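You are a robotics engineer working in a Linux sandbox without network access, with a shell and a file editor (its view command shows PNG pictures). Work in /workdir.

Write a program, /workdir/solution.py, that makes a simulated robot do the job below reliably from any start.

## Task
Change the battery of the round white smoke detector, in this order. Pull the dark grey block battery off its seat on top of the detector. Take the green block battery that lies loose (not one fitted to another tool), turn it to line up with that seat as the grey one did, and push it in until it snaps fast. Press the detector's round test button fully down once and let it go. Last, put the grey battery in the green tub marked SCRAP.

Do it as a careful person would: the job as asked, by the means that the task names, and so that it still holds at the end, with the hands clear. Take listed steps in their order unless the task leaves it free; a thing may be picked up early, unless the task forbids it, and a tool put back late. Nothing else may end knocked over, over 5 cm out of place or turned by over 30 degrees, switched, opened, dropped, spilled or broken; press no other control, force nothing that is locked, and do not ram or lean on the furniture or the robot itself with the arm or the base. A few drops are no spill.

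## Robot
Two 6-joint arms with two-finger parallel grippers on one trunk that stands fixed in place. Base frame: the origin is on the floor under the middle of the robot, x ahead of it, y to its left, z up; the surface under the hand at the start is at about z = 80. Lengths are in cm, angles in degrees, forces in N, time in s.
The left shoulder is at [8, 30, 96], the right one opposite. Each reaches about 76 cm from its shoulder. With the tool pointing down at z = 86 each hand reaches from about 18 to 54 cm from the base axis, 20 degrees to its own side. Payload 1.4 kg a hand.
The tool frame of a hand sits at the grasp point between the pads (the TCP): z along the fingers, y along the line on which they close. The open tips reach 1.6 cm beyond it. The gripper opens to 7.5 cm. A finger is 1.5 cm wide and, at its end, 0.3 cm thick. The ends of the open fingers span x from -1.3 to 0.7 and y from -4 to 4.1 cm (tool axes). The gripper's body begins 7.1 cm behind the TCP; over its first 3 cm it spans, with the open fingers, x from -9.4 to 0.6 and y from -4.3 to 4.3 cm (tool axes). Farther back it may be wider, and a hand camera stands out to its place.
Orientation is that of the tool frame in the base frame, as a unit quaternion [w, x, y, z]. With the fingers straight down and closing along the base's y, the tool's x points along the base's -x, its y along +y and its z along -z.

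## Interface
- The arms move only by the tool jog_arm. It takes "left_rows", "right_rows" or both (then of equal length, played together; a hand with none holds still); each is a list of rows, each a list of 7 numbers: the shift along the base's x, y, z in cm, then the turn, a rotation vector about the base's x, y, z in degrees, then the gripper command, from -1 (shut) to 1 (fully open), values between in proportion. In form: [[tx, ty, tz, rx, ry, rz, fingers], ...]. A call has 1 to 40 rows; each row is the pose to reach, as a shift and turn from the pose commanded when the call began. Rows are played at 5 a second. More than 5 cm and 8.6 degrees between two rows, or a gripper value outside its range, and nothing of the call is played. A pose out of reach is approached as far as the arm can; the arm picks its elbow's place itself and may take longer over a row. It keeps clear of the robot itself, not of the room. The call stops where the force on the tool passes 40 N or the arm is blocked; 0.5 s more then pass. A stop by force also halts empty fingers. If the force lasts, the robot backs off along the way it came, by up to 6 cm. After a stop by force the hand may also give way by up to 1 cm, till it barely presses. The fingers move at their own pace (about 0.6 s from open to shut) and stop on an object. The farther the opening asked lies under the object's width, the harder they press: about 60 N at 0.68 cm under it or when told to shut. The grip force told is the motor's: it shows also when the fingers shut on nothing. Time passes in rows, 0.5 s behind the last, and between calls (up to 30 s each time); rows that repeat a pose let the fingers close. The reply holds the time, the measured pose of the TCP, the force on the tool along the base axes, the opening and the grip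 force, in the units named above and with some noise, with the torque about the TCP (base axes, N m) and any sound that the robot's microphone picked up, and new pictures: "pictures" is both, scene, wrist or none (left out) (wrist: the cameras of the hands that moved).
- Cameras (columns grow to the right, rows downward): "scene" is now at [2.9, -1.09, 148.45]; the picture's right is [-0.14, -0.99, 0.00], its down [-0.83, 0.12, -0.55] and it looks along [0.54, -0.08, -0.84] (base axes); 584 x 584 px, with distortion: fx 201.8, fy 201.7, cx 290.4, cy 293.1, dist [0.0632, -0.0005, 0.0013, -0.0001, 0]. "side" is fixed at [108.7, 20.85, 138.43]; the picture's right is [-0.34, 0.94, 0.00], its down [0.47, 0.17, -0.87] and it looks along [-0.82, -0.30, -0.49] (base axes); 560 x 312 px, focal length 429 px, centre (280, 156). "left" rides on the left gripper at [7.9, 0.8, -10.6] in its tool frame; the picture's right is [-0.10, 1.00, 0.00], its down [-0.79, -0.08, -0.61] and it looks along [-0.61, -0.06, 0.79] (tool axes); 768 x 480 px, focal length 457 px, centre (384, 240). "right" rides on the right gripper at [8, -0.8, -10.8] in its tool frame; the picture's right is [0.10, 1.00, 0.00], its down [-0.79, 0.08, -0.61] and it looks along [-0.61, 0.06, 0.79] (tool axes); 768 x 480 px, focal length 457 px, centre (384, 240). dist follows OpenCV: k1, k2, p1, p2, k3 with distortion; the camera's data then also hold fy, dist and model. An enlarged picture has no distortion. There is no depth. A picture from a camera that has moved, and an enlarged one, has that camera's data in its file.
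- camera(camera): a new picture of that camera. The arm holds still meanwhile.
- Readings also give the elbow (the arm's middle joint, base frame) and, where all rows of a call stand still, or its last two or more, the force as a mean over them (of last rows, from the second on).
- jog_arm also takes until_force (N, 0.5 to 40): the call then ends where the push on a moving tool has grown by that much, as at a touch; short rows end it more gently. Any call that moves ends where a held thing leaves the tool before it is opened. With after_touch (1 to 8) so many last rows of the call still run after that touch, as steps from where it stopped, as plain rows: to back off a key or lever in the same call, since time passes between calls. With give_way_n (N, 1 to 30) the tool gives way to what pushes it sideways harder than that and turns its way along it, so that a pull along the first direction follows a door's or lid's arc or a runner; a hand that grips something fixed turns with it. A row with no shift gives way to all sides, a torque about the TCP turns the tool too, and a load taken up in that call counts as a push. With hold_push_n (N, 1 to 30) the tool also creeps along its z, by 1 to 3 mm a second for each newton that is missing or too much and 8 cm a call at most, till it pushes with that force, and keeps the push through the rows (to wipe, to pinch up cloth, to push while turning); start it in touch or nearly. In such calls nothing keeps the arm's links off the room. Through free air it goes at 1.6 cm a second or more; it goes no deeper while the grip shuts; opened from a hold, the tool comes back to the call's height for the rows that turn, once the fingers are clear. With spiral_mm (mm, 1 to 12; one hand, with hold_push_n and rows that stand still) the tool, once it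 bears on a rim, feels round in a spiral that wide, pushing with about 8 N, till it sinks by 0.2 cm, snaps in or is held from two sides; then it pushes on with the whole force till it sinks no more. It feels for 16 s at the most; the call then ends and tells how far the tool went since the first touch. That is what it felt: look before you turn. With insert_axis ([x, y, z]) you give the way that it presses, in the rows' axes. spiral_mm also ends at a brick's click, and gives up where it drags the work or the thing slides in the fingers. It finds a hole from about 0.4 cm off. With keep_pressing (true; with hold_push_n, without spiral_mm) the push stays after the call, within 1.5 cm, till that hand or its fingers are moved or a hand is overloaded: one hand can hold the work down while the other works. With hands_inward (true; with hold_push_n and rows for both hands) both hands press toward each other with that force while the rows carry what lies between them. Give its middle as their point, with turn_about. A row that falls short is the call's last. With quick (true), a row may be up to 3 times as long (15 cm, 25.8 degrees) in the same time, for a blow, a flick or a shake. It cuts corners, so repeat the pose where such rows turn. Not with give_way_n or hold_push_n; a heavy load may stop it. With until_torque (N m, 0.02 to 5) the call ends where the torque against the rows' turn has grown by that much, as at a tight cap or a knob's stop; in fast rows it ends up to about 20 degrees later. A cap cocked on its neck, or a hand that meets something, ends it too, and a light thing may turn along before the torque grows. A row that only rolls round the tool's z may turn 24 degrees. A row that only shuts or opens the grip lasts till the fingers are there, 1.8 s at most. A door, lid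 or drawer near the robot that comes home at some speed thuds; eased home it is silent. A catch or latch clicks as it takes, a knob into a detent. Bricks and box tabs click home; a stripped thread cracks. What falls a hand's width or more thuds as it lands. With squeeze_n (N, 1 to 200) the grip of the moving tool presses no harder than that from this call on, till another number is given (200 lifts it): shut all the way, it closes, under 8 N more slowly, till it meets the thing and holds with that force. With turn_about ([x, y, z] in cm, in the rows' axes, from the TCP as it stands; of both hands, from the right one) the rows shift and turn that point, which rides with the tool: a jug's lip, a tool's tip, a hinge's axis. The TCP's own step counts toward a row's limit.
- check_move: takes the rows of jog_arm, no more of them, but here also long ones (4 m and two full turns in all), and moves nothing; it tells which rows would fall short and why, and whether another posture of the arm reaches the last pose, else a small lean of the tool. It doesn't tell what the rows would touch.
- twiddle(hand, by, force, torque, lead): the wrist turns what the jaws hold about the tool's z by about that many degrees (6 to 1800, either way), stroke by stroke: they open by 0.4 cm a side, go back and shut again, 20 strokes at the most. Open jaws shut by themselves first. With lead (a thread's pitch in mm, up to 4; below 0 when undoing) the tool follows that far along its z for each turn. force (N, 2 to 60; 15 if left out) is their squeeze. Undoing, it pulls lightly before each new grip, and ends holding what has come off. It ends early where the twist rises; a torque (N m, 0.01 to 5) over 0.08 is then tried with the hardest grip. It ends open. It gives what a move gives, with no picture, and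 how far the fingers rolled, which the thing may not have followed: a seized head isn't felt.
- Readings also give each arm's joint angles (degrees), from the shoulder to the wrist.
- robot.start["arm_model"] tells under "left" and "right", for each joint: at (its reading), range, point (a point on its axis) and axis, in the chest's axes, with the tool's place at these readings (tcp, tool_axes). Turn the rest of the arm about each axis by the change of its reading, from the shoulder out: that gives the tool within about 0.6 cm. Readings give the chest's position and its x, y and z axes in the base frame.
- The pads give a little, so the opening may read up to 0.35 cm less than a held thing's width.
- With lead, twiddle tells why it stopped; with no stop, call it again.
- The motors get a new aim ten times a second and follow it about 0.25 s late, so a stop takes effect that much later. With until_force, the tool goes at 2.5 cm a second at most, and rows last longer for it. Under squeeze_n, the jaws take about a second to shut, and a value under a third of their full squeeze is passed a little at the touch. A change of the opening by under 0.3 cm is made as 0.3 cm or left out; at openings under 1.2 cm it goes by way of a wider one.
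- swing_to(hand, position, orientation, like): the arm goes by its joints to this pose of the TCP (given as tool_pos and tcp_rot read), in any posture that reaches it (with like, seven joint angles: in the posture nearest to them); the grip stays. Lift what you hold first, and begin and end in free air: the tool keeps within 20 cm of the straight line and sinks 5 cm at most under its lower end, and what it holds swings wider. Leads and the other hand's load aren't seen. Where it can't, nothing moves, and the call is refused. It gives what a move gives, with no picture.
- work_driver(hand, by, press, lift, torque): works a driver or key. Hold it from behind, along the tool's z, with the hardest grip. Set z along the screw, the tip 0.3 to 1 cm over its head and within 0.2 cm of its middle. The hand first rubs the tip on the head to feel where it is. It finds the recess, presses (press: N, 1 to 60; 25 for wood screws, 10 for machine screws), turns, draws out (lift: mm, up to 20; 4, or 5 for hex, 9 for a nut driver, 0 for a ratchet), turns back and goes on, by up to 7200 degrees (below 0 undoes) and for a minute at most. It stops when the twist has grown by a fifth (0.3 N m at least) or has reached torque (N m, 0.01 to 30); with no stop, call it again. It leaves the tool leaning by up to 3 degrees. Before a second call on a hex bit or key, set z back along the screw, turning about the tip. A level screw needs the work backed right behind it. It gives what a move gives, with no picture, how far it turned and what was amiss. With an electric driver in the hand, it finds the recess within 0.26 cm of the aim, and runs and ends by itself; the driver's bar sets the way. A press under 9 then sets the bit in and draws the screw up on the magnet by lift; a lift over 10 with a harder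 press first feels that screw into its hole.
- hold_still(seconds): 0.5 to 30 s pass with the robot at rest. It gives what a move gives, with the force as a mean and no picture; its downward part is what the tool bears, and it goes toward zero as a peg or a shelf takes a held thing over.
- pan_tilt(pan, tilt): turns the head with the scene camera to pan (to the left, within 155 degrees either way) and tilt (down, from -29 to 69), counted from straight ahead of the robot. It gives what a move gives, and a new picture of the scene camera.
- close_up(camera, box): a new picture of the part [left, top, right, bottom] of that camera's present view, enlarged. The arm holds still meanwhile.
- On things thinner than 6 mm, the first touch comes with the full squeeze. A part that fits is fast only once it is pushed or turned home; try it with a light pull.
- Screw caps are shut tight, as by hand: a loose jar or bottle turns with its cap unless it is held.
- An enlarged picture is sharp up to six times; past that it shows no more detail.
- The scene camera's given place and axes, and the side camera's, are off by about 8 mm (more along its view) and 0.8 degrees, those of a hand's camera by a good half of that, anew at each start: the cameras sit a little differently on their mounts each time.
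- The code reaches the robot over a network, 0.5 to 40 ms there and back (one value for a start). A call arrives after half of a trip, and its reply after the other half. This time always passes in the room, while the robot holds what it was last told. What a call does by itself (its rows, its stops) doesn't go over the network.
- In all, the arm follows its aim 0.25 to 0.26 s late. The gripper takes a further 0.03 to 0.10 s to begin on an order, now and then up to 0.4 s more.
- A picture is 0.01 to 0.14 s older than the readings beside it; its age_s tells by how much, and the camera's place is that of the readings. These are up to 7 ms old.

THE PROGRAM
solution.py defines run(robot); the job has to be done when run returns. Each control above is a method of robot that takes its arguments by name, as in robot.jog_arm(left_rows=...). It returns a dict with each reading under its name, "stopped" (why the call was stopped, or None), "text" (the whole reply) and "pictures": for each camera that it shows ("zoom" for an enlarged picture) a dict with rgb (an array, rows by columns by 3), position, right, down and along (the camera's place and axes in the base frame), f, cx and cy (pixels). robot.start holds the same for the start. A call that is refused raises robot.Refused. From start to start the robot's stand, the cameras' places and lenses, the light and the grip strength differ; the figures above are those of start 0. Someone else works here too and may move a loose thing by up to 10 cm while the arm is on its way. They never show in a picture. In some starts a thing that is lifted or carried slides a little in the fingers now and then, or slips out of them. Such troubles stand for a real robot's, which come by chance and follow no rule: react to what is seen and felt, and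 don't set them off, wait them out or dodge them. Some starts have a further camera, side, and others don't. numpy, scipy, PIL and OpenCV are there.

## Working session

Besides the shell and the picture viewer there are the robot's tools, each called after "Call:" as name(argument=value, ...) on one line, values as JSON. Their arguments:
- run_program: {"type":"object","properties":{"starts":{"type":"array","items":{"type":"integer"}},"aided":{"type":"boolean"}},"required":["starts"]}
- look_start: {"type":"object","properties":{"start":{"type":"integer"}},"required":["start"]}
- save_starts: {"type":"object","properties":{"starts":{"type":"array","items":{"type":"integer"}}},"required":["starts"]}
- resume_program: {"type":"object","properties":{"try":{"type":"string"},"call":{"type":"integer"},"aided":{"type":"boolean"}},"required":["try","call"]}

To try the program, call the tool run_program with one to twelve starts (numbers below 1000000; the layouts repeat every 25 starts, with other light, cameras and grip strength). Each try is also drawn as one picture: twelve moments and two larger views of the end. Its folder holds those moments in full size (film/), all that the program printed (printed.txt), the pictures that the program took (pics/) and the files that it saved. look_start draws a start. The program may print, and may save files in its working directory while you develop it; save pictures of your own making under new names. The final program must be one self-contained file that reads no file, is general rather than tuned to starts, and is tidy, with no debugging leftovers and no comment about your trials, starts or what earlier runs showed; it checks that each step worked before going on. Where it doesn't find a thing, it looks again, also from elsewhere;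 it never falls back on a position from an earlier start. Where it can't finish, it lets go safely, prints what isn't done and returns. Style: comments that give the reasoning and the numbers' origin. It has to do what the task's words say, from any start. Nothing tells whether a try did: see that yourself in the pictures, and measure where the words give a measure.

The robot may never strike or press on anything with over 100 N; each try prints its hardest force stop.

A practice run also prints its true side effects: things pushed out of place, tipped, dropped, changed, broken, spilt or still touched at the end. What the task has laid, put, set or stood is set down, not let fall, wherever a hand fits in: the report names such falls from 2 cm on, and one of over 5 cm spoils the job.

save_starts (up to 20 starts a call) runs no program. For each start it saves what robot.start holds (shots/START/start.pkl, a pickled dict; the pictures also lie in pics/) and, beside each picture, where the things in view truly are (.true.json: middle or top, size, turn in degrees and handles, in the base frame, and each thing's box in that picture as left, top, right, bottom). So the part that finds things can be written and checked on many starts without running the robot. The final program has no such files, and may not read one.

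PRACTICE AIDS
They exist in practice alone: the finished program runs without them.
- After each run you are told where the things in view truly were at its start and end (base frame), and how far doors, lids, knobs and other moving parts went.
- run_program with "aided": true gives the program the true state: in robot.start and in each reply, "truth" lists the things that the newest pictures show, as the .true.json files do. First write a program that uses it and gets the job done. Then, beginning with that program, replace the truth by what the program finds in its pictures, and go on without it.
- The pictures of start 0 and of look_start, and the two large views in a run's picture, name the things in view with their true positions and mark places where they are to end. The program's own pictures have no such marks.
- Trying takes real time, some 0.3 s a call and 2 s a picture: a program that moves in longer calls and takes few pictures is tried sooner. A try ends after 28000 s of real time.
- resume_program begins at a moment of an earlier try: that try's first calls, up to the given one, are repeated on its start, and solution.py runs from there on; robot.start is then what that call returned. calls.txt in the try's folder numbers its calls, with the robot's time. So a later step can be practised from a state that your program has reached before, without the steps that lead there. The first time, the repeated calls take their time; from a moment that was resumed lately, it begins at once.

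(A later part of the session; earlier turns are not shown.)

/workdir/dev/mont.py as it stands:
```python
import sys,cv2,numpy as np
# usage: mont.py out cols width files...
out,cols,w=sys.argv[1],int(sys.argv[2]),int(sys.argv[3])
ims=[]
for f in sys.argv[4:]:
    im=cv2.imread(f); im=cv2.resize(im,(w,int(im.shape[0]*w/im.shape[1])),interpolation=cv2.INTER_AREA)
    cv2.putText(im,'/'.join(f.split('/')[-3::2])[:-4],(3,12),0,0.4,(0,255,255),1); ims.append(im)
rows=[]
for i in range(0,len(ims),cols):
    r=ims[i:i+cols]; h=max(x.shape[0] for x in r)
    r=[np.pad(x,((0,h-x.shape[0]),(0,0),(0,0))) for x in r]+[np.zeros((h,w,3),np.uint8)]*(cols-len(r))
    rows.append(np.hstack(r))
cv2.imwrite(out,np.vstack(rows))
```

Call:
run_program(starts=[87,110,111,112,113,114], aided=true)

```text
start 87: the program ran to its end; ended at 496 s after 321 calls; force stops 0; side effects: old cell was dropped, not set down; grey block battery was let fall 8 cm into its place; picture: runs/067_start87/film.png
truly, at the start (base frame, cm): smoke detector middle [50.0, 10.0, 81.5], turned 0.0 degrees; smoke detector test button middle [50.0, 7.8, 83.4], slid to -0.0 (shut 0.0, open 0.4); grey block battery middle [50.0, 12.0, 83.9], turned 0.0 degrees; green offcut tub middle [52.0, -18.0, 83.5], turned -90.0 degrees; pipe offcut middle [49.2, -21.0, 81.1], turned -81.0 degrees; green block battery middle [50.0, 23.0, 80.8], turned 0.0 degrees; pipe offcut middle [52.2, -20.9, 81.1], turned -63.0 degrees; pipe offcut middle [49.2, -14.0, 81.1], turned -90.0 degrees; pipe offcut middle [52.2, -13.9, 81.1], turned -72.0 degrees; pipe offcut middle [55.2, -13.9, 81.1], turned -54.0 degrees; oak moulding middle [67.0, -39.0, 84.0], turned -90.0 degrees; fixing batten middle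 [68.0, 37.0, 82.2], turned -90.0 degrees; skirting sample middle [67.5, -16.0, 85.9], turned -90.0 degrees; stud offcut middle [68.0, 12.0, 83.1], turned -90.0 degrees; claw hammer middle [80.8, 31.3, 81.6], turned -90.0 degrees; fluted dowel middle [81.0, -20.0, 85.2], slid to 0.0 (shut 0.0, open 2.5)
truly, at the end (base frame, cm): smoke detector middle [50.0, 10.1, 81.5], turned 0.0 degrees; smoke detector test button middle [50.1, 7.9, 83.4], slid to -0.0 (shut 0.0, open 0.4); grey block battery middle [55.3, -19.3, 81.2], turned 88.0 degrees; green offcut tub middle [52.8, -18.2, 83.5], turned -89.0 degrees; green block battery middle [50.0, 23.0, 80.8], turned 0.0 degrees; pipe offcut middle [48.7, -21.5, 81.2], turned -78.0 degrees; pipe offcut middle [51.0, -22.0, 81.2], turned -70.0 degrees; pipe offcut middle [49.5, -14.3, 81.2], turned -89.0 degrees; middle screw head middle [68.0, 37.0, 86.6], turned to -0.0 degrees (shut 0.0, open 360.0); middle screw middle [68.0, 37.0, 85.3], slid to -0.0 (shut 0.0, open 2.2); pipe offcut middle [52.6, -14.0, 81.1], turned -72.0 degrees; oak moulding middle [67.0, -39.0, 84.0], turned -90.0 degrees; fixing batten middle [68.0, 37.0, 82.2], turned -90.0 degrees; sunk screw head middle [68.0, 27.0, 84.4], turned to -0.0 degrees (shut 0.0, open 360.0); pipe offcut middle [56.4, -13.2, 81.2], turned -50.0 degrees
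truly, parts that move: smoke detector test button slides from 0 (shut) to 4 (open) mm: -0 at the start, -0 to -0 on the way, -0 at the end; fluted dowel slides from 0 (shut) to 25 (open) mm: 0 at the start, 0 to 0 on the way, 0 at the end; glue gun trigger slides from 0 (shut) to 12 (open) mm: -0 at the start, -0 to -0 on the way, -0 at the end; middle screw head turns from 0 (shut) to 360 (open) degrees: -0 at the start, -0 to -0 on the way, -0 at the end; left screw head turns from 0 (shut) to 360 (open) degrees: -0 at the start, -0 to -0 on the way, -0 at the end; sunk screw head turns from 0 (shut) to 360 (open) degrees: -0 at the start, -0 to -0 on the way, -0 at the end; middle screw slides from 0 (shut) to 22 (open) mm: -0 at the start, -0 to -0 on the way, -0 at the end; proud nail slides from 0 (shut) to 16 (open) mm: 0 at the start, 0 to 0 on the way, 0 at the end
--- DROPPED at -1.5 6.4 [46.5, -11.2, 82.7] y170.0 t90
--- OK [55.0, -19.4, 81.7] y-88.0 t90
setback: the grey battery is not where it was
--- DROPPED at 1.4 0.0 [54.1, -18.7, 81.2] y-17.0 t180
--- OK [54.7, -19.3, 81.2] y-87.0 t180
--- DROPPED at 1.6 0.0 [54.5, -18.3, 81.2] y3.0 t180
--- OK [55.3, -19.3, 81.2] y88.0 t180

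start 110: the program ran to its end; ended at 356 s after 261 calls; force stops 0; side effects: old cell was dropped, not set down; grey block battery was let fall 7 cm into its place; picture: runs/067_start110/film.png
truly, at the start (base frame, cm): smoke detector middle [45.0, 5.0, 81.5], turned 0.0 degrees; smoke detector test button middle [45.0, 2.8, 83.4], slid to -0.0 (shut 0.0, open 0.4); grey block battery middle [45.0, 7.0, 83.9], turned 0.0 degrees; green offcut tub middle [47.0, -23.0, 83.5], turned -90.0 degrees; green block battery middle [45.0, 18.0, 80.8], turned 0.0 degrees; pipe offcut middle [44.2, -26.0, 81.1], turned -81.0 degrees; pipe offcut middle [47.2, -25.9, 81.1], turned -63.0 degrees; pipe offcut middle [44.2, -19.0, 81.1], turned -90.0 degrees; pipe offcut middle [47.2, -18.9, 81.1], turned -72.0 degrees; pipe offcut middle [50.2, -18.9, 81.1], turned -54.0 degrees; fixing batten middle [63.0, 32.0, 82.2], turned -90.0 degrees; sunk screw head middle [63.0, 22.0, 84.4], turned to -0.0 degrees (shut 0.0, open 360.0); left screw head middle [63.0, 42.0, 86.6], turned to -0.0 degrees (shut 0.0, open 360.0); proud nail middle [63.0, 7.0, 87.3], slid to 0.0 (shut 0.0, open 1.6); stud offcut middle [63.0, 7.0, 83.1], turned -90.0 degrees; skirting sample middle [62.5, -21.0, 85.9], turned -90.0 degrees
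truly, at the end (base frame, cm): smoke detector middle [45.1, 5.1, 81.5], turned 0.0 degrees; smoke detector test button middle [45.1, 2.9, 83.4], slid to -0.0 (shut 0.0, open 0.4); grey block battery middle [50.2, -23.5, 81.2], turned -87.0 degrees; green offcut tub middle [47.2, -21.0, 83.5], turned -86.0 degrees; pipe offcut middle [43.5, -24.6, 81.2], turned -76.0 degrees; pipe offcut middle [42.6, -17.7, 81.2], turned -106.0 degrees; pipe offcut middle [48.3, -16.8, 81.2], turned -76.0 degrees; pipe offcut middle [52.3, -20.6, 81.1], turned -66.0 degrees; green block battery middle [45.0, 18.0, 80.8], turned 0.0 degrees; left screw head middle [63.0, 42.0, 86.6], turned to -0.0 degrees (shut 0.0, open 360.0); middle screw head middle [63.0, 32.0, 86.6], turned to -0.0 degrees (shut 0.0, open 360.0); middle screw middle [63.0, 32.0, 85.3], slid to -0.0 (shut 0.0, open 2.2); pipe offcut middle [51.8, -15.5, 81.1], turned -59.0 degrees; oak moulding middle [62.0, -44.0, 84.0], turned -90.0 degrees; fixing batten middle [63.0, 32.0, 82.2], turned -90.0 degrees; sunk screw head middle [63.0, 22.0, 84.4], turned to -0.0 degrees (shut 0.0, open 360.0)
truly, parts that move: smoke detector test button slides from 0 (shut) to 4 (open) mm: -0 at the start, -0 to -0 on the way, -0 at the end; sunk screw head turns from 0 (shut) to 360 (open) degrees: -0 at the start, -0 to -0 on the way, -0 at the end; left screw head turns from 0 (shut) to 360 (open) degrees: -0 at the start, -0 to -0 on the way, -0 at the end; proud nail slides from 0 (shut) to 16 (open) mm: 0 at the start, 0 to 0 on the way, 0 at the end; glue gun trigger slides from 0 (shut) to 12 (open) mm: -0 at the start, -0 to -0 on the way, -0 at the end; middle screw head turns from 0 (shut) to 360 (open) degrees: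 -0 at the start, -0 to -0 on the way, -0 at the end; middle screw slides from 0 (shut) to 22 (open) mm: -0 at the start, -0 to -0 on the way, -0 at the end; left screw slides from 0 (shut) to 22 (open) mm: -0 at the start, -0 to -0 on the way, -0 at the end
setback: the grey battery is not where it was
--- DROPPED at -0.9 4.9 [44.4, -21.4, 82.5] y4.0 t98
--- OK [49.4, -23.1, 81.7] y-1.0 t90
setback: the grey battery is not where it was
--- DROPPED at -2.0 7.7 [45.7, -15.2, 81.7] y6.0 t90
setback: the grey battery lies otherwise than expected
--- OK [47.4, -22.7, 81.7] y-86.0 t90
--- DROPPED at 0.6 1.1 [46.5, -21.0, 81.2] y-75.0 t180
--- OK [50.2, -23.5, 81.2] y-87.0 t180

start 111: the program ran to its end; ended at 381 s after 273 calls; force stops 0; side effects: old cell was dropped, not set down; grey block battery was let fall 8 cm into its place; picture: runs/067_start111/film.png
truly, at the start (base frame, cm): smoke detector middle [50.0, 5.0, 81.5], turned 0.0 degrees; smoke detector test button middle [50.0, 2.8, 83.4], slid to -0.0 (shut 0.0, open 0.4); grey block battery middle [50.0, 7.0, 83.9], turned 0.0 degrees; green offcut tub middle [52.0, -23.0, 83.5], turned -90.0 degrees; pipe offcut middle [49.2, -26.0, 81.1], turned -81.0 degrees; pipe offcut middle [52.2, -25.9, 81.1], turned -63.0 degrees; pipe offcut middle [49.2, -19.0, 81.1], turned -90.0 degrees; green block battery middle [50.0, 18.0, 80.8], turned 0.0 degrees; pipe offcut middle [52.2, -18.9, 81.1], turned -72.0 degrees; pipe offcut middle [55.2, -18.9, 81.1], turned -54.0 degrees; fixing batten middle [68.0, 32.0, 82.2], turned -90.0 degrees; skirting sample middle [67.5, -21.0, 85.9], turned -90.0 degrees; oak moulding middle [67.0, -44.0, 84.0], turned -90.0 degrees; stud offcut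 middle [68.0, 7.0, 83.1], turned -90.0 degrees; claw hammer middle [80.8, 26.3, 81.6], turned -90.0 degrees; dowel joint block middle [81.0, -25.0, 82.0], turned -90.0 degrees
truly, at the end (base frame, cm): smoke detector middle [50.0, 5.0, 81.5], turned 0.0 degrees; smoke detector test button middle [50.0, 2.8, 83.4], slid to -0.0 (shut 0.0, open 0.4); grey block battery middle [55.5, -22.8, 81.2], turned -178.0 degrees; green offcut tub middle [52.5, -22.8, 83.5], turned -89.0 degrees; pipe offcut middle [47.1, -26.5, 81.1], turned -78.0 degrees; pipe offcut middle [49.4, -27.5, 81.2], turned -65.0 degrees; pipe offcut middle [46.7, -18.9, 81.2], turned -89.0 degrees; green block battery middle [50.0, 18.0, 80.8], turned 0.0 degrees; pipe offcut middle [49.2, -19.9, 81.2], turned -72.0 degrees; middle screw head middle [68.0, 32.0, 86.6], turned to -0.0 degrees (shut 0.0, open 360.0); middle screw middle [68.0, 32.0, 85.3], slid to -0.0 (shut 0.0, open 2.2); pipe offcut middle [57.3, -16.9, 81.2], turned -61.0 degrees; fixing batten middle [68.0, 32.0, 82.2], turned -90.0 degrees; oak moulding middle [67.0, -44.0, 84.0], turned -90.0 degrees; sunk screw head middle [68.0, 22.0, 84.4], turned to -0.0 degrees (shut 0.0, open 360.0)
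truly, parts that move: smoke detector test button slides from 0 (shut) to 4 (open) mm: -0 at the start, -0 to -0 on the way, -0 at the end; left screw head turns from 0 (shut) to 360 (open) degrees: -0 at the start, -0 to -0 on the way, -0 at the end; middle screw head turns from 0 (shut) to 360 (open) degrees: -0 at the start, -0 to -0 on the way, -0 at the end; sunk screw head turns from 0 (shut) to 360 (open) degrees: -0 at the start, -0 to -0 on the way, -0 at the end; middle screw slides from 0 (shut) to 22 (open) mm: -0 at the start, -0 to -0 on the way, -0 at the end; proud nail slides from 0 (shut) to 16 (open) mm: 0 at the start, 0 to 0 on the way, 0 at the end; left screw slides from 0 (shut) to 22 (open) mm: -0 at the start, -0 to -0 on the way, -0 at the end
--- DROPPED at 0.4 1.5 [51.3, -14.6, 81.2] y0.0 t180
--- OK [55.0, -24.2, 81.2] y89.0 t180
--- DROPPED at -0.4 3.6 [54.5, -19.3, 82.1] y-160.0 t156
setback: the grey battery lies otherwise than expected
--- OK [54.8, -22.1, 81.2] y-179.0 t180
setback: the grey battery lies otherwise than expected
--- DROPPED at 1.1 0.0 [53.6, -22.3, 81.2] y157.0 t180
setback: the grey battery lies otherwise than expected
--- OK [55.5, -22.8, 81.2] y-178.0 t180

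start 112: the program ran to its end; ended at 550 s after 399 calls; force stops 0; side effects: smoke detector was pushed out of place; old cell was dropped, not set down; grey block battery was let fall 8 cm into its place; picture: runs/067_start112/film.png
truly, at the start (base frame, cm): smoke detector middle [50.0, 10.0, 81.5], turned 0.0 degrees; smoke detector test button middle [50.0, 7.8, 83.4], slid to -0.0 (shut 0.0, open 0.4); grey block battery middle [50.0, 12.0, 83.9], turned 0.0 degrees; green offcut tub middle [52.0, -18.0, 83.5], turned -90.0 degrees; pipe offcut middle [49.2, -21.0, 81.1], turned -81.0 degrees; green block battery middle [50.0, 23.0, 80.8], turned 0.0 degrees; pipe offcut middle [52.2, -20.9, 81.1], turned -63.0 degrees; pipe offcut middle [49.2, -14.0, 81.1], turned -90.0 degrees; pipe offcut middle [52.2, -13.9, 81.1], turned -72.0 degrees; pipe offcut middle [55.2, -13.9, 81.1], turned -54.0 degrees; oak moulding middle [67.0, -39.0, 84.0], turned -90.0 degrees; fixing batten middle [68.0, 37.0, 82.2], turned -90.0 degrees; skirting sample middle [67.5, -16.0, 85.9], turned -90.0 degrees; stud offcut middle [68.0, 12.0, 83.1], turned -90.0 degrees; claw hammer middle [80.8, 31.3, 81.6], turned -90.0 degrees; fluted dowel middle [81.0, -20.0, 85.2], slid to 0.0 (shut 0.0, open 2.5)
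truly, at the end (base frame, cm): smoke detector middle [45.1, 3.8, 81.5], turned -5.0 degrees; smoke detector test button middle [44.9, 1.6, 83.4], slid to -0.0 (shut 0.0, open 0.4); grey block battery middle [53.8, -18.4, 81.2], turned -93.0 degrees; green offcut tub middle [51.5, -17.7, 83.5], turned -91.0 degrees; pipe offcut middle [47.2, -21.0, 81.2], turned -82.0 degrees; green block battery middle [50.0, 23.0, 80.8], turned 0.0 degrees; pipe offcut middle [50.3, -21.5, 81.2], turned -65.0 degrees; pipe offcut middle [47.2, -13.9, 81.1], turned -137.0 degrees; middle screw head middle [68.0, 37.0, 86.6], turned to -0.0 degrees (shut 0.0, open 360.0); pipe offcut middle [51.8, -13.2, 81.1], turned -64.0 degrees; left screw head middle [68.0, 47.0, 86.6], turned to -0.0 degrees (shut 0.0, open 360.0); middle screw middle [68.0, 37.0, 85.3], slid to -0.0 (shut 0.0, open 2.2); left screw middle [68.0, 47.0, 85.3], slid to -0.0 (shut 0.0, open 2.2); oak moulding middle [67.0, -39.0, 84.0], turned -90.0 degrees; fixing batten middle [68.0, 37.0, 82.2], turned -90.0 degrees; pipe offcut middle [55.5, -13.3, 81.2], turned -57.0 degrees
truly, parts that move: smoke detector test button slides from 0 (shut) to 4 (open) mm: -0 at the start, -0 to -0 on the way, -0 at the end; fluted dowel slides from 0 (shut) to 25 (open) mm: 0 at the start, 0 to 0 on the way, 0 at the end; glue gun trigger slides from 0 (shut) to 12 (open) mm: -0 at the start, -0 to -0 on the way, -0 at the end; middle screw head turns from 0 (shut) to 360 (open) degrees: -0 at the start, -0 to -0 on the way, -0 at the end; left screw head turns from 0 (shut) to 360 (open) degrees: -0 at the start, -0 to -0 on the way, -0 at the end; sunk screw head turns from 0 (shut) to 360 (open) degrees: -0 at the start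, -0 to -0 on the way, -0 at the end; middle screw slides from 0 (shut) to 22 (open) mm: -0 at the start, -0 to -0 on the way, -0 at the end; left screw slides from 0 (shut) to 22 (open) mm: -0 at the start, -0 to -0 on the way, -0 at the end
setback: the grey battery lies otherwise than expected
setback: the left hand does not get to its place
setback: the grey battery lies otherwise than expected
setback: the grey battery slipped out of the left hand
setback: the left hand does not get to its place
GAVE UP
--- DROPPED at -0.5 3.9 [50.7, -13.6, 82.7] y8.0 t0
setback: the right hand does not get to its place
--- OK [54.1, -19.6, 81.2] y-67.0 t0
--- DROPPED at -1.5 6.4 [50.0, -12.3, 82.7] y-91.0 t0
--- OK [54.3, -17.9, 81.2] y178.0 t0
setback: the grey battery lies otherwise than expected
--- DROPPED at 2.4 0.0 [53.8, -18.0, 81.2] y178.0 t0
setback: the grey battery lies otherwise than expected
--- OK [53.8, -18.4, 81.2] y-93.0 t0

start 113: the program ran to its end; ended at 159 s after 115 calls; force stops 0; side effects: old cell was dropped, not set down; grey block battery was let fall 9 cm into its place; picture: runs/067_start113/film.png
truly, at the start (base frame, cm): smoke detector middle [50.0, 0.0, 81.5], turned 0.0 degrees; smoke detector test button middle [50.0, -2.2, 83.4], slid to -0.0 (shut 0.0, open 0.4); grey block battery middle [50.0, 2.0, 83.9], turned 0.0 degrees; green offcut tub middle [52.0, -28.0, 83.5], turned -90.0 degrees; pipe offcut middle [49.2, -31.0, 81.1], turned -81.0 degrees; pipe offcut middle [49.2, -24.0, 81.1], turned -90.0 degrees; pipe offcut middle [52.2, -30.9, 81.1], turned -63.0 degrees; pipe offcut middle [52.2, -23.9, 81.1], turned -72.0 degrees; pipe offcut middle [55.2, -23.9, 81.1], turned -54.0 degrees; green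 block battery middle [50.0, 13.0, 80.8], turned 0.0 degrees; fixing batten middle [68.0, 27.0, 82.2], turned -90.0 degrees; skirting sample middle [67.5, -26.0, 85.9], turned -90.0 degrees; oak moulding middle [67.0, -49.0, 84.0], turned -90.0 degrees; stud offcut middle [68.0, 2.0, 83.1], turned -90.0 degrees; fluted dowel middle [81.0, -30.0, 85.2], slid to 0.0 (shut 0.0, open 2.5); claw hammer middle [80.8, 21.3, 81.6], turned -90.0 degrees
truly, at the end (base frame, cm): smoke detector middle [50.1, 0.2, 81.5], turned 0.0 degrees; smoke detector test button middle [50.1, -2.0, 83.4], slid to -0.0 (shut 0.0, open 0.4); grey block battery middle [53.9, -28.1, 81.2], turned -4.0 degrees; green offcut tub middle [52.0, -28.0, 83.5], turned -90.0 degrees; pipe offcut middle [51.2, -31.5, 81.2], turned -74.0 degrees; pipe offcut middle [55.2, -23.9, 81.1], turned -54.0 degrees; pipe offcut middle [52.2, -23.9, 81.1], turned -72.0 degrees; pipe offcut middle [49.1, -31.0, 81.1], turned -80.0 degrees; pipe offcut middle [49.2, -24.0, 81.1], turned -90.0 degrees; skirting sample middle [67.5, -26.0, 85.9], turned -90.0 degrees; oak moulding middle [67.0, -49.0, 84.0], turned -90.0 degrees; fluted dowel middle [81.0, -30.0, 85.2], slid to 0.0 (shut 0.0, open 2.5); dowel joint block middle [81.0, -30.0, 82.0], turned -90.0 degrees; dark floorboard offcut middle [80.0, -12.0, 81.1], turned -90.0 degrees; stud offcut middle [68.0, 2.0, 83.1], turned -90.0 degrees; proud nail middle [68.0, 2.0, 87.3], slid to 0.0 (shut 0.0, open 1.6)
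truly, parts that move: smoke detector test button slides from 0 (shut) to 4 (open) mm: -0 at the start, -0 to -0 on the way, -0 at the end; fluted dowel slides from 0 (shut) to 25 (open) mm: 0 at the start, 0 to 0 on the way, 0 at the end; left screw head turns from 0 (shut) to 360 (open) degrees: -0 at the start, -0 to -0 on the way, -0 at the end; middle screw head turns from 0 (shut) to 360 (open) degrees: -0 at the start, -0 to -0 on the way, -0 at the end; sunk screw head turns from 0 (shut) to 360 (open) degrees: -0 at the start, -0 to -0 on the way, -0 at the end; middle screw slides from 0 (shut) to 22 (open) mm: -0 at the start, -0 to -0 on the way, -0 at the end; proud nail slides from 0 (shut) to 16 (open) mm: 0 at the start, 0 to 0 on the way, 0 at the end; left screw slides from 0 (shut) to 22 (open) mm: -0 at the start, -0 to -0 on the way, -0 at the end
--- DROPPED at 2.1 0.0 [53.9, -28.1, 81.2] y-4.0 t0
setback: the grey battery lies otherwise than expected
setback: the grey battery lies otherwise than expected
setback: the grey battery lies otherwise than expected
setback: the grey battery lies otherwise than expected
setback: the grey battery lies otherwise than expected
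setback: the grey battery lies otherwise than expected
setback: the grey battery lies otherwise than expected
setback: the grey battery lies otherwise than expected
GAVE UP

start 114: the program ran to its end; ended at 226 s after 149 calls; force stops 0; side effects: old cell was dropped, not set down; grey block battery was let fall 7 cm into its place; picture: runs/067_start114/film.png
truly, at the start (base frame, cm): smoke detector middle [45.0, 5.0, 81.5], turned 0.0 degrees; smoke detector test button middle [45.0, 2.8, 83.4], slid to -0.0 (shut 0.0, open 0.4); grey block battery middle [45.0, 7.0, 83.9], turned 0.0 degrees; green offcut tub middle [47.0, -23.0, 83.5], turned -90.0 degrees; green block battery middle [45.0, 18.0, 80.8], turned 0.0 degrees; pipe offcut middle [44.2, -26.0, 81.1], turned -81.0 degrees; pipe offcut middle [47.2, -25.9, 81.1], turned -63.0 degrees; pipe offcut middle [44.2, -19.0, 81.1], turned -90.0 degrees; pipe offcut middle [47.2, -18.9, 81.1], turned -72.0 degrees; pipe offcut middle [50.2, -18.9, 81.1], turned -54.0 degrees; fixing batten middle [63.0, 32.0, 82.2], turned -90.0 degrees; sunk screw head middle [63.0, 22.0, 84.4], turned to -0.0 degrees (shut 0.0, open 360.0); proud nail middle [63.0, 7.0, 87.3], slid to 0.0 (shut 0.0, open 1.6); stud offcut middle [63.0, 7.0, 83.1], turned -90.0 degrees; skirting sample middle [62.5, -21.0, 85.9], turned -90.0 degrees; oak moulding middle [62.0, -44.0, 84.0], turned -90.0 degrees
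truly, at the end (base frame, cm): smoke detector middle [45.1, 5.2, 81.5], turned 0.0 degrees; smoke detector test button middle [45.1, 3.0, 83.4], slid to -0.0 (shut 0.0, open 0.4); grey block battery middle [44.5, -16.8, 82.0], turned -3.0 degrees; green offcut tub middle [47.0, -22.8, 83.5], turned -90.0 degrees; pipe offcut middle [44.2, -25.9, 81.1], turned -81.0 degrees; pipe offcut middle [47.2, -25.8, 81.2], turned -63.0 degrees; pipe offcut middle [44.3, -20.3, 81.1], turned -89.0 degrees; green block battery middle [45.0, 18.0, 80.8], turned 0.0 degrees; pipe offcut middle [47.1, -20.2, 81.1], turned -66.0 degrees; middle screw head middle [63.0, 32.0, 86.6], turned to -0.0 degrees (shut 0.0, open 360.0); oak moulding middle [62.0, -44.0, 84.0], turned -90.0 degrees; middle screw middle [63.0, 32.0, 85.3], slid to -0.0 (shut 0.0, open 2.2); pipe offcut middle [50.2, -18.8, 81.2], turned -54.0 degrees; fixing batten middle [63.0, 32.0, 82.2], turned -90.0 degrees; sunk screw head middle [63.0, 22.0, 84.4], turned to -0.0 degrees (shut 0.0, open 360.0); skirting sample middle [62.5, -21.0, 85.9], turned -90.0 degrees
truly, parts that move: smoke detector test button slides from 0 (shut) to 4 (open) mm: -0 at the start, -0 to -0 on the way, -0 at the end; sunk screw head turns from 0 (shut) to 360 (open) degrees: -0 at the start, -0 to -0 on the way, -0 at the end; proud nail slides from 0 (shut) to 16 (open) mm: 0 at the start, 0 to 0 on the way, 0 at the end; glue gun trigger slides from 0 (shut) to 12 (open) mm: -0 at the start, -0 to -0 on the way, -0 at the end; glue gun switch turns from -8 (shut) to 8 (open) degrees: -8 at the start, -8 to -8 on the way, -8 at the end; left screw head turns from 0 (shut) to 360 (open) degrees: -0 at the start, -0 to -0 on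 the way, -0 at the end; middle screw head turns from 0 (shut) to 360 (open) degrees: -0 at the start, -0 to -0 on the way, -0 at the end; middle screw slides from 0 (shut) to 22 (open) mm: -0 at the start, -0 to -0 on the way, -0 at the end
--- DROPPED at -2.3 8.4 [45.1, -15.4, 81.9] y1.0 t44
setback: the grey battery is not where it was
setback: the grey battery lies otherwise than expected
setback: the grey battery has fallen into the tub, and cannot be taken up
setback: the grey battery is not where it was
setback: the grey battery has fallen into the tub, and cannot be taken up
setback: the grey battery lies otherwise than expected
setback: the right hand finds nothing to rest on
setback: the grey battery has fallen into the tub, and cannot be taken up
GAVE UP
```

```bash
cd /workdir; grep -v "elbow\|parklag" runs/067_start112/log.txt | head -125 | cut -c1-215
```

```text
[0 t0]   mount left 0.82 [-0.16  0.64 -0.46] [-2.  -1.5 -1.8]
[0 t0]   mount right 0.92 [-0.21  0.14 -0.23] [-0.4 -0.9 -0.6]
[1 t1] let_go []
[1 t1] survey []
[7 t7]   above smoke detector 0.89/1.00 [50.99  9.08 80.  ] [ 0.  -0.   0.6] | true [50.0, 10.0, 81.5] y0.0 t0 o001
[8 t7]   above scrap tub 1.00/1.00 [ 53.28 -18.13  83.5 ] [-0.   0.   0.7] | true [52.0, -18.0, 83.5] y-90.0 t0 o002
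[9 t7]   above grey battery 0.93/1.00 [50.91 11.04 83.85] [0.  0.  0.5] | true [50.0, 12.0, 83.9] y0.0 t0 o003
[10 t7]   above green battery 1.00/1.00 [50.76 21.7  80.85] [-0.   0.   1.3] | true [50.0, 23.0, 80.8] y0.0 t0 o004
[10 t7]     oriented [50.76 21.7  80.85] [-0.   0.   1.3] ['0.98*0.74', '0.78*0.74', '-', '-']
[10 t7] pull_off ['the grey battery']
[10 t7] pin_detector []
[12 t17]   mount right 0.94 [-0.16  0.15 -0.22] [-0.4 -0.7 -0.6]
[12 t17]   locate smoke detector 0.94/0.89 [49.72  9.87 79.63] [ 1.1  2.6 -1.8] d [-1.3  0.8 -0.4  1.1  2.6 -2.4] | true [50.0, 10.0, 81.5] y0.0 t0 o005
[12 t17]     align right [ 1.01 -0.9   0.12] [-1.1 -2.6  2.4]
[15 t21]   locate smoke detector 0.86/0.70 [51.1   8.97 80.38] [0.2 0.9 2.2] d [ 0.1 -0.1  0.4  0.2  0.9  1.5] | true [50.0, 10.0, 81.5] y0.0 t0 o006
[15 t21]     align right [ 0.92 -0.89 -0.32] [-1.3 -3.6  2.4]
[17 t24]    settle r [0.15] [47.57  7.29 85.09] err [ 0.06  0.02  0.08  0.02  0.14 -0.09] F [-4.7, -2.6, 1.4] w 0.0
[21 t27]    touch_down r [] [47.75  7.65 84.35] err [ 0.24  0.38  0.04  1.28 -1.24  0.64] F [-1.7, -0.8, 3.5] w 0.0
[22 t30]    push r [14.0] [47.75  7.5  83.92] err [ 0.   -0.15 -0.43 -0.85  0.16 -0.26] F [-0.7, 0.2, 11.8] w 0.0
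[24 t32]   mount left 0.82 [-0.16  0.64 -0.46] [-2.  -1.5 -1.8]
[24 t32]   locate smoke detector 0.79/0.85 [49.44 10.36 78.72] [-0.5  4.7 11.7] d [-1.7  1.4 -1.3 -0.5  4.7  9.5] | true [50.0, 10.1, 81.5] y-1.0 t0 o007
[24 t32]     align left [ 0.93 -0.26  0.68] [ 0.5 -4.7 -9.5]
[30 t40]    settle l [0.2, 1.5] [50.35 11.56 87.53] err [-0.21  0.65  0.26  0.88  0.54  0.38] F [-4.5, 6.0, 4.4] w 3.95
[31 t40]   locate grey battery 0.36/1.00 [51.2  11.65 84.06] [-0.1 -0.2  1.7] d [ 0.2  0.7  0.2 -0.1 -0.2 -0.4] | true [50.1, 12.0, 83.9] y0.0 t0 o008
[31 t40]   locate grey battery 0.98/1.00 [51.38 12.05 84.02] [ -0.9   0.2 -12.5] d [  0.4   1.1   0.2  -0.9   0.2 -14.5] | true [50.1, 12.0, 83.9] y0.0 t0 o009
[31 t40]   locate grey battery 0.00/0.00 [53.97 15.24 87.91] [60.6  2.1 22.6] d [  3.    4.3   4.1 -28.  -14.4  14.8] | true [50.1, 12.0, 83.9] y0.0 t0 o010
[31 t40]   locate grey battery 0.54/1.00 [51.   12.3  83.97] [10.  75.5  9.3] d [  0.    1.4   0.1  12.9 -13.9  -2.5] | true [50.1, 12.0, 83.9] y0.0 t0 o011
[31 t40] >> setback: the grey battery lies otherwise than expected
[31 t40] let_go []
[33 t43] move_aside ['the grey battery']
[33 t43] pick ['left', 'the grey battery', (1, 1, 22, 0)]
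[38 t52]   locate grey battery 0.95/1.00 [51.43 12.35 84.15] [ -0.8  -0.3 -12.1] d [ 0.1  0.3  0.1 -0.8 -0.2  0.3] | true [50.2, 12.0, 83.9] y0.0 t0 o012
[41 t55]    settle l [0.2, 1.5] [51.09 12.48 87.5 ] err [ 0.01  0.04 -0.08  0.14  0.11  0.09] F [-0.6, -0.5, -1.2] w 4.0
[42 t55]   locate grey battery 0.94/1.00 [51.33 12.37 84.2 ] [ -0.4   1.3 -12.2] d [-0.1  0.   0.1 -0.3  1.3 -0. ] | true [50.2, 12.0, 83.9] y0.0 t0 o013
[42 t55] close_on ['left', 'the grey battery', (1, 1, 22, 0)]
[43 t57]    settle l [0.12] [50.93 12.34 85.52] err [-0.05 -0.11  0.09 -0.14 -0.3  -0.06] F [-2.2, 2.4, -0.1] w 4.0
[44 t59]    fingers l [0.0] [50.98 12.32 85.47] err  F [0.8, -0.1, 2.0] w 2.52
[44 t59] carry ['left', '[45.99 -1.03 80.85] [  0.    0.  -12.5]']
[54 t71]    FAILED settle l [45.5  -0.74 85.44] err [-0.11  0.21  1.07  0.27 -0.41 -0.02] F [-4.8, 4.1, 9.9]
[54 t71] >> setback: the left hand does not get to its place
[54 t71] let_go []
[55 t72] carry ['left', '[51.33 12.37 84.2 ] [  0.    0.  -12.2]']
[60 t79]    settle l [0.15] [51.02 12.46 87.71] err [ 0.07  0.   -0.01 -0.07  0.01 -0.06] F [-3.6, 0.5, -1.6] w 2.52
[66 t84]    touch_down l [] [51.02 12.31 85.54] err [ 0.07 -0.15  0.02 -0.12 -0.22 -0.07] F [4.5, -1.9, 2.4] w 2.52
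[66 t84] release ['left']
[68 t86]    fingers l [3.92] [51.06 12.33 85.44] err  F [2.2, -2.0, -0.2] w 3.9
[69 t88] survey []
[73 t92]   above smoke detector 0.87/1.00 [51.17  9.12 80.  ] [ 0.  -0.  -1.3] | true [50.2, 10.0, 81.5] y-2.0 t0 o014
[74 t92]   above scrap tub 1.00/1.00 [ 53.39 -18.65  83.5 ] [-0.   0.   2.3] | true [52.1, -18.5, 83.5] y-88.0 t0 o015
[75 t92]   above grey battery 0.95/1.00 [51.16 11.07 83.85] [-0.   0.  -1.5] | true [50.3, 12.0, 83.9] y-2.0 t0 o016
[76 t92]   above green battery 0.99/1.00 [50.76 21.7  80.85] [-0.   0.   1.2] | true [50.0, 23.0, 80.8] y0.0 t0 o017
[76 t92]     oriented [50.76 21.7  80.85] [-0.   0.   1.2] ['0.98*0.74', '0.79*0.73', '-', '-']
[76 t92] pull_off ['the grey battery']
[76 t92] pin_detector []
[78 t99]   mount right 0.97 [-0.18  0.15 -0.23] [-0.4 -0.7 -0.6]
[78 t99]   locate smoke detector 0.94/0.90 [51.22  9.08 79.72] [-0.2 -0.9 -1.3] d [ 0.  -0.  -0.3 -0.2 -0.9  0. ] | true [50.2, 10.0, 81.5] y-2.0 t0 o018
[78 t99]     align right [ 1.02 -0.88  0.07] [-1.1 -2.7  2.4]
[81 t103]   locate smoke detector 0.83/0.76 [51.32  8.99 80.34] [0.1 0.8 0.1] d [ 0.1 -0.1  0.3  0.2  0.8  1.4] | true [50.2, 10.0, 81.5] y-2.0 t0 o019
[81 t103]     align right [ 0.94 -0.87 -0.32] [-1.3 -3.5  2.4]
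[87 t110]    settle r [0.15] [47.84  7.59 85.3 ] err [ 0.15  0.17  0.29  0.15 -0.22  0.17] F [0.6, 1.5, -2.2] w 0.0
[91 t114]    touch_down r [] [48.02  7.57 84.33] err [ 0.33  0.15  0.02  0.66 -0.79  0.02] F [-1.6, -0.9, 3.1] w 0.0
[92 t116]    push r [14.0] [47.98  7.42 83.89] err [-0.04 -0.15 -0.44 -0.82  0.36 -0.42] F [-1.7, 0.0, 11.5] w 0.0
[94 t119]   mount left 0.82 [-0.16  0.64 -0.46] [-2.  -1.5 -1.8]
[94 t119]   locate smoke detector 0.71/0.90 [51.17  8.83 80.1 ] [-0.2  0.2  0.6] d [-0.2 -0.2  0.1 -0.2  0.2  0.5] | true [50.3, 10.2, 81.5] y-2.0 t0 o020
[94 t119]     align left [ 1.06 -0.09  0.55] [  0.8  -4.9 -10. ]
[100 t127]    settle l [0.2, 1.5] [50.56 11.53 87.6 ] err [-0.29  0.59  0.33  1.06  0.44  0.21] F [-1.3, 4.4, 7.1] w 3.95
[101 t127]   locate grey battery 0.43/1.00 [51.46 11.81 84.07] [-0.   0.  -1.3] d [ 0.2  0.9  0.2 -0.   0.  -1.1] | true [50.5, 12.0, 83.9] y-2.0 t0 o021
[101 t127]   locate grey battery 0.95/1.00 [51.88 12.19 83.88] [ -0.3   0.1 -14.8] d [  0.6   1.2   0.   -0.3   0.1 -14.7] | true [50.5, 12.0, 83.9] y-2.0 t0 o022
[101 t127]   locate grey battery 0.00/0.00 [56.   14.93 87.04] [ 74.1 -19.3  25.3] d [  4.7   4.    3.2 -13.8 -29.4   4.1] | true [50.5, 12.0, 83.9] y-2.0 t0 o023
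[101 t127]   locate grey battery 0.53/1.00 [51.31 12.44 83.99] [11.7 74.1  7.5] d [  0.1   1.5   0.1  12.6 -15.6  -2.7] | true [50.5, 12.0, 83.9] y-2.0 t0 o024
[101 t127] >> setback: the grey battery lies otherwise than expected
[101 t127] let_go []
[103 t130] move_aside ['the grey battery']
[103 t130] pick ['left', 'the grey battery', (1, 1, 22, 0)]
[108 t138]   locate grey battery 0.95/1.00 [51.87 12.61 84.01] [ -0.5  -0.4 -14.6] d [-0.   0.4  0.1 -0.6 -0.3  0.2] | true [50.5, 12.0, 83.9] y-2.0 t0 o025
[109 t140]    settle l [0.2, 1.5] [51.47 12.76 87.2 ] err [-0.04  0.07 -0.24  0.08  0.28  0.2 ] F [-0.4, -0.4, 2.2] w 4.0
[110 t140]   locate grey battery 0.90/1.00 [51.76 12.56 84.02] [ -0.3   1.2 -14.7] d [-0.1 -0.   0.  -0.2  1.2 -0.1] | true [50.5, 12.0, 83.9] y-2.0 t0 o026
[110 t140] close_on ['left', 'the grey battery', (1, 1, 22, 0)]
[111 t142]    settle l [0.12] [51.31 12.72 85.21] err [-0.09  0.07 -0.04  0.11  0.05 -0.03] F [0.0, -0.6, 1.3] w 4.0
[112 t143]    fingers l [0.0] [51.31 12.72 85.12] err  F [2.2, -0.3, 2.3] w 2.52
[112 t143] carry ['left', '[45.99 -1.01 80.85] [  0.    0.  -14.8]']
[115 t148] heard: pop
[115 t148] STOPPED stopped in row 5 (left hand): the held thing left the tool; the commanded pose is now the measured one
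[115 t148] >> setback: the grey battery slipped out of the left hand
[115 t148] let_go []
[115 t148] survey []
[119 t152]   above smoke detector 0.17/1.00 [47.29  6.46 80.  ] [  0.   -0.  -34.8] | true [44.8, 3.8, 81.5] y-5.0 t0 o027
[120 t152]   above smoke detector 0.98/1.00 [45.94  3.   80.  ] [ 0.  -0.  -4.3] | true [44.8, 3.8, 81.5] y-5.0 t0 o028
[121 t152]   above scrap tub 1.00/1.00 [ 53.38 -18.66  83.5 ] [-0.   0.   2.2] | true [52.1, -18.5, 83.5] y-88.0 t0 o029
[122 t152]   above grey battery 0.00/0.00 [45.79  7.47 85.3 ] [ 54.7  77.4 -54.7] | true [44.8, 5.3, 83.8] y-5.0 t0 o030
[123 t152]   above grey battery 1.00/1.00 [45.86  4.43 83.85] [ 0.  -0.  -4.4] | true [44.8, 5.3, 83.8] y-5.0 t0 o031
[124 t152]   above green battery 1.00/1.00 [50.75 21.7  80.85] [-0.   0.   1.3] | true [50.0, 23.0, 80.8] y0.0 t0 o032
[124 t152]     oriented [50.75 21.7  80.85] [-0.   0.   1.3] ['0.98*0.73', '0.79*0.73', '-', '-']
[124 t152] pull_off ['the grey battery']
[124 t152] pin_detector []
[126 t162]   mount right 0.97 [-0.18  0.15 -0.23] [-0.4 -0.7 -0.6]
[126 t162]   locate smoke detector 0.95/0.89 [45.81  2.91 79.6 ] [-0.2 -0.8 -4.4] d [-0.1 -0.1 -0.4 -0.2 -0.8 -0.1] | true [44.8, 3.8, 81.5] y-5.0 t0 o033
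[126 t162]     align right [ 1.2  -0.82  0.18] [-1.  -2.8  2.5]
[129 t166]   locate smoke detector 0.86/0.70 [46.    2.94 80.34] [ 0.3  0.9 -2.8] d [ 0.1 -0.1  0.3  0.3  0.9  1.6] | true [44.8, 3.8, 81.5] y-5.0 t0 o034
[129 t166]     align right [ 1.12 -0.8  -0.22] [-1.3 -3.6  2.5]
[132 t170]    settle r [0.15] [42.38  1.66 84.8 ] err [ 0.09  0.1  -0.21 -0.05  0.09  0.09] F [1.3, 0.5, -1.3] w 0.0
[135 t173]    touch_down r [] [42.81  1.98 84.31] err [ 0.52  0.42 -0.    1.45 -0.94  0.41] F [-0.6, -0.1, 2.9] w 0.0
[136 t175]    push r [14.0] [42.72  1.8  83.88] err [-0.09 -0.18 -0.43 -0.92  0.52 -0.13] F [-2.6, -1.7, 15.2] w 0.0
[138 t179]   mount left 0.82 [-0.16  0.64 -0.46] [-2.  -1.5 -1.8]
[138 t179]   locate smoke detector 0.73/0.91 [46.04  3.13 80.08] [ 0.5 -0.2 -3.2] d [ 0.   0.2  0.1  0.4 -0.3 -0.4] | true [44.9, 4.0, 81.5] y-6.0 t0 o035
[138 t179]     align left [ 1.05 -0.27  0.5 ] [ 0.3 -4.7 -9.6]
[144 t186]    FAILED settle l [44.59  5.65 87.59] err [-0.88  1.27  0.31  2.91  1.9  -0.29] F [-1.5, 5.8, 8.4]
[144 t186] >> setback: the left hand does not get to its place
[144 t186] >> GAVE UP
[144 t186] let_go []
[146 t189] survey []
[152 t198]   above smoke detector 0.98/1.00 [46.32  2.98 80.  ] [ 0.  -0.  -4.8] | true [45.1, 3.8, 81.5] y-5.0 t0 o036
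[153 t198]   above scrap tub 1.00/1.00 [ 53.39 -18.66  83.5 ] [-0.   0.   2.2] | true [52.1, -18.5, 83.5] y-88.0 t0 o037
[154 t198]   above grey battery 1.00/1.00 [46.27  4.41 83.85] [ 0.  -0.  -4.8] | true [45.2, 5.3, 83.8] y-6.0 t0 o038
[155 t198]   above green battery 1.00/1.00 [50.76 21.7  80.85] [-0.   0.   1.2] | true [50.0, 23.0, 80.8] y0.0 t0 o039
[155 t198]     oriented [50.76 21.7  80.85] [-0.   0.   1.2] ['0.98*0.74', '0.78*0.74', '-', '-']
[155 t198] take ['right', 'the grey battery', <function tub_drops.<locals>.fall.<locals>.<lambda> at 0x7f08dcc51da0>]
[155 t198] pick ['right', 'the grey battery', (1, 1, 40, 0)]
[157 t204]   mount right 0.97 [-0.18  0.15 -0.23] [-0.4 -0.7 -0.6]
[157 t204]   locate smoke detector 0.93/0.91 [46.37  2.96 79.74] [-0.2 -0.9 -4.7] d [ 0.  -0.  -0.3 -0.2 -0.9  0.1] | true [45.1, 3.8, 81.5] y-5.0 t0 o040
[157 t204]     align right [ 1.21 -0.8   0.15] [-1.1 -2.7  2.4]
[160 t207]   locate grey battery 1.00/1.00 [46.59  4.4  83.78] [ 0.7 -0.6 -5.1] d [ 0.3 -0.  -0.1  0.6 -0.6 -0.3] | true [45.2, 5.3, 83.8] y-6.0 t0 o041
[161 t209]    settle r [0.2, 1.5] [46.14  4.57 87.03] err [ 0.16  0.12 -0.09  0.36 -0.12 -0.22] F [-0.3, 0.4, 1.5] w 4.0
[162 t209]   locate grey battery 1.00/1.00 [46.76  4.18 83.79] [ 0.5 -0.4 -5.4] d [ 0.2 -0.2  0.   0.5 -0.5 -0.3] | true [45.2, 5.3, 83.8] y-6.0 t0 o042
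[162 t209] close_on ['right', 'the grey battery', (1, 1, 40, 0)]
```

```bash
cd /workdir
ls runs/067_start112/pics | head -60 | tr '\n' ' '; python3 dev/mont.py view/a.jpg 2 760 runs/067_start112/o007.jpg runs/067_start112/o008.jpg runs/067_start112/pics/000_left.png runs/067_start112/o005.jpg
```

```text
000_left.json 000_left.png 000_right.json 000_right.png 000_scene.json 000_scene.png 000_side.json 000_side.png 001_scene.json 001_scene.png 007_zoom.json 007_zoom.png 008_zoom.json 008_zoom.png 009_zoom.json 009_zoom.png 010_zoom.json 010_zoom.png 011_zoom.json 011_zoom.png 014_right.json 014_right.png 017_right.json 017_right.png 028_left.json 028_left.png 036_left.json 036_left.png 045_left.json 045_left.png 050_left.json 050_left.png 086_zoom.json 086_zoom.png 087_zoom.json 087_zoom.png 088_zoom.json 088_zoom.png 089_zoom.json 089_zoom.png 090_zoom.json 090_zoom.png 093_right.json 093_right.png 096_right.json 096_right.png 112_left.json 112_left.png 120_left.json 120_left.png 128_left.json 128_left.png 130_left.json 130_left.png 140_zoom.json 140_zoom.png 141_zoom.json 141_zoom.png 142_zoom.json 142_zoom.png 
```

View /workdir/view/a.jpg

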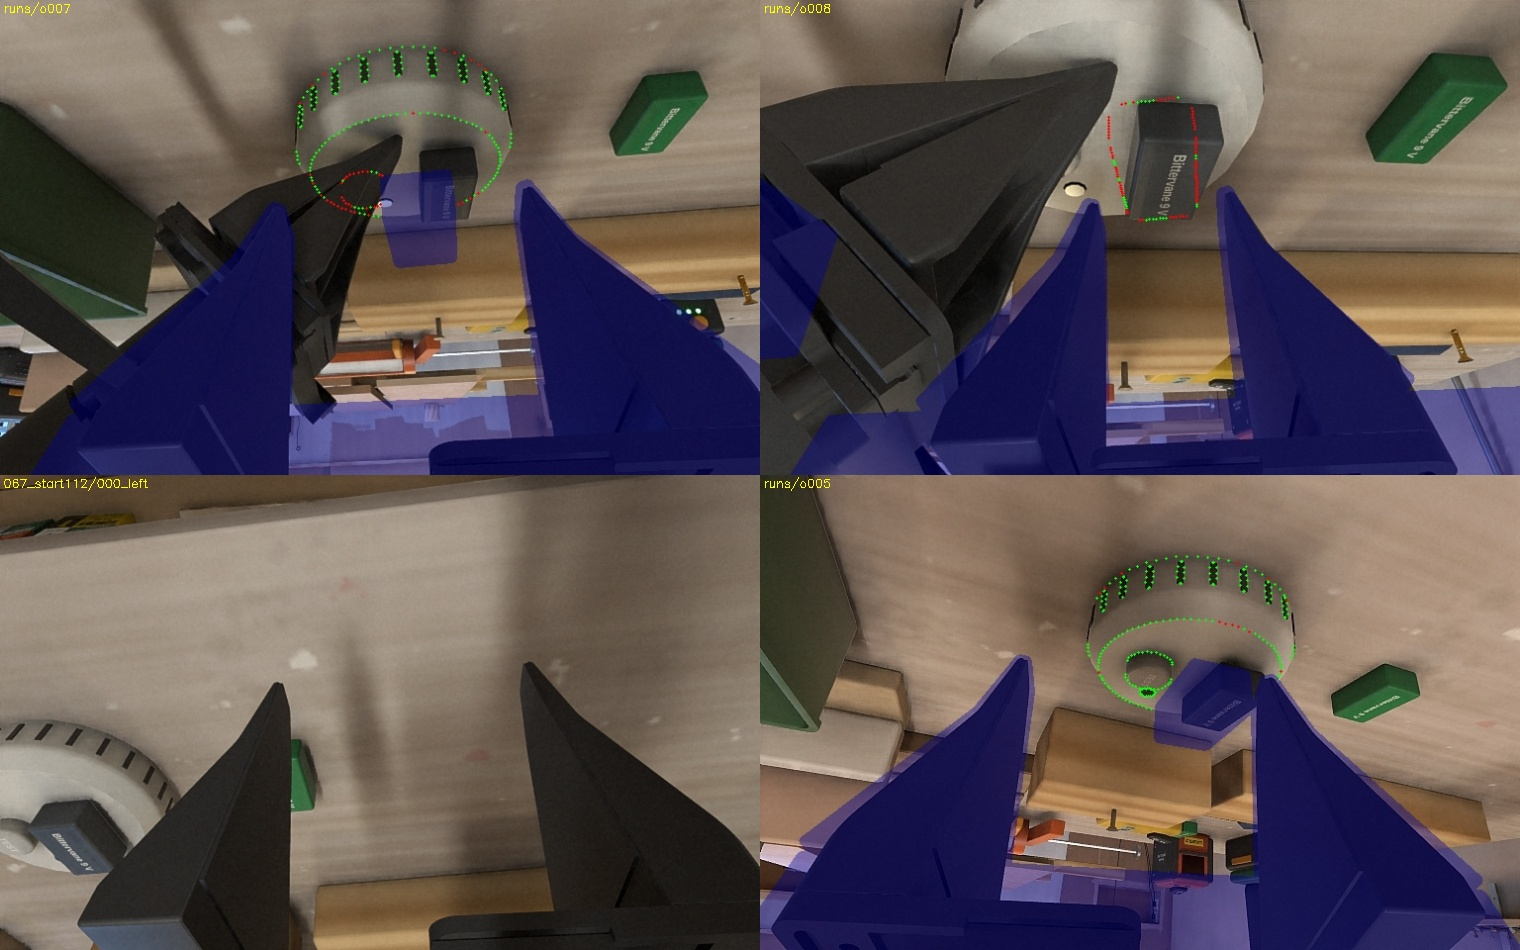

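```bash
cd /workdir; cat dev/dbg.py; cat runs/067_start112/pics/028_left.json; echo; cat runs/067_start112/pics/000_left.json; echo; grep -h "mount" runs/0[4-6]*/log.txt | awk '{print $4,$5,$6,$7,$8,$9,$10,$11,$12,$13}' | sort -u | sort -k2 -n | head -30
```

```text
import cv2, numpy as np, json
def overlay(S,view,items,scale=1):
    im=cv2.resize(view.rgb[:,:,::-1].astype(np.uint8),None,fx=scale,fy=scale,interpolation=cv2.INTER_CUBIC)
    m=cv2.resize(view.free,im.shape[1::-1])==0; im[m]=(im[m]*0.6+[60,0,0]).astype(np.uint8)
    for thing,pose in items:
        P,uv,n,dark=view.outline(thing,pose); ok=view.shows(uv)
        if not ok.any(): continue
        d,g=S.nearest_edges(view,thing.channel,uv[ok],n[ok],dark[ok],3)
        for u,h in zip(uv[ok],(abs(d)<1.5)&(g>S.FAINT)): cv2.circle(im,tuple(int(x) for x in np.round((u+0.5)*scale-0.5)),1,(0,255,0) if h else (0,0,255),-1)
    return im
{"position": [30.6, 11.48, 95.78], "right": [0.0923, 0.995, 0.0397], "down": [0.452, -0.0774, 0.8887], "along": [0.8873, -0.0641, -0.4569], "f": 456.9, "cx": 384.0, "cy": 240.0, "age_s": 0.032}
{"position": [31.45, 30.99, 99.85], "right": [0.099, 0.9951, -0.0049], "down": [0.7963, -0.0763, 0.6001], "along": [0.5968, -0.0632, -0.7999], "f": 456.9, "cx": 384.0, "cy": 240.0, "age_s": 0.015}
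right 0.63 [-0.52 0.83 0.49] [-2.4 -1. -2. ] 
right 0.66 [ 1.05 0.02 -0.66] [-0.2 1.7 -0.4] 
left 0.68 [ 0.72 -0.11 0.35] [0.4 3.2 0.3] 
right 0.68 [-0.28 -0.62 -0.17] [ 1.9 -1.5 2. ]
right 0.70 [-0.54 -0.13 0.11] [ 0. -0.8 0.4] 
right 0.71 [0.52 0.33 0.06] [-1.3 1.6 -1. ] 
right 0.72 [-0.03 0.46 -0.52] [-1.4 -0.7 -1.4]  
left 0.73 [0.59 0.17 0.14] [-0.7 2.2 -0.6]  
right 0.73 [-0.12 0.4 0.03] [-0.8 0.2 -1.2]  
right 0.73 [0.27 0.24 0.23] [-0.8 1.3 -0.8]  
left 0.75 [ 0.35 0.02 -1.24] [ 0.4 -1.9 0.2]
right 0.76 [-0.7 0.1 -0.09] [-0.6 -2.5 -0. ] 
left 0.77 [0.53 0.16 0.05] [-0.6 1.9 -0.4]  
right 0.77 [ 0.33 0.01 -0.26] [-0.5 0.2 0.3] 
right 0.77 [ 0.4 -0.44 -1.07] [ 1.1 -0.6 1.1]
right 0.77 [-0.33 0.28 -0.11] [-0.7 -0.7 -0.8]  
left 0.78 [ 0.35 0.01 -1.27] [ 0.3 -1.9 -0.1]
left 0.78 [ 1. -0.03 -0.33] [0.3 2. 0.2] 
right 0.78 [ 0.55 0.26 -0.72] [-1. 0.1 -1. ]
right 0.78 [ 0.87 -0.2 -1.25] [0.4 0.4 0.3] 
right 0.78 [-0.26 -0.65 -0.15] [ 2. -1.6 2.1] 
right 0.79 [0.02 0.28 0.27] [-1.2 0.6 -0.7]  
right 0.79 [0.5 0.37 0.3 ] [-1.3 1.5 -0.9] 
left 0.80 [-0.57 -0.53 -0.28] [ 1.9 -2.3 1.2] 
left 0.80 [0.55 0.16 0.09] [-0.5 2. -0.4]  
right 0.80 [ 0.06 -0.04 0.13] [0.1 0.6 0.1] 
right 0.80 [ 0.42 0.09 -0.14] [-0.5 0.7 -0.3] 
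right 0.81 [-0.28 -0.64 -0.18] [ 2.1 -1.8 2.1] 
left 0.82 [-0.16 0.64 -0.46] [-2. -1.5 -1.8]  
left 0.82 [-0.9 -0.09 -0.04] [ 0.2 -2.5 -0.1] 
```

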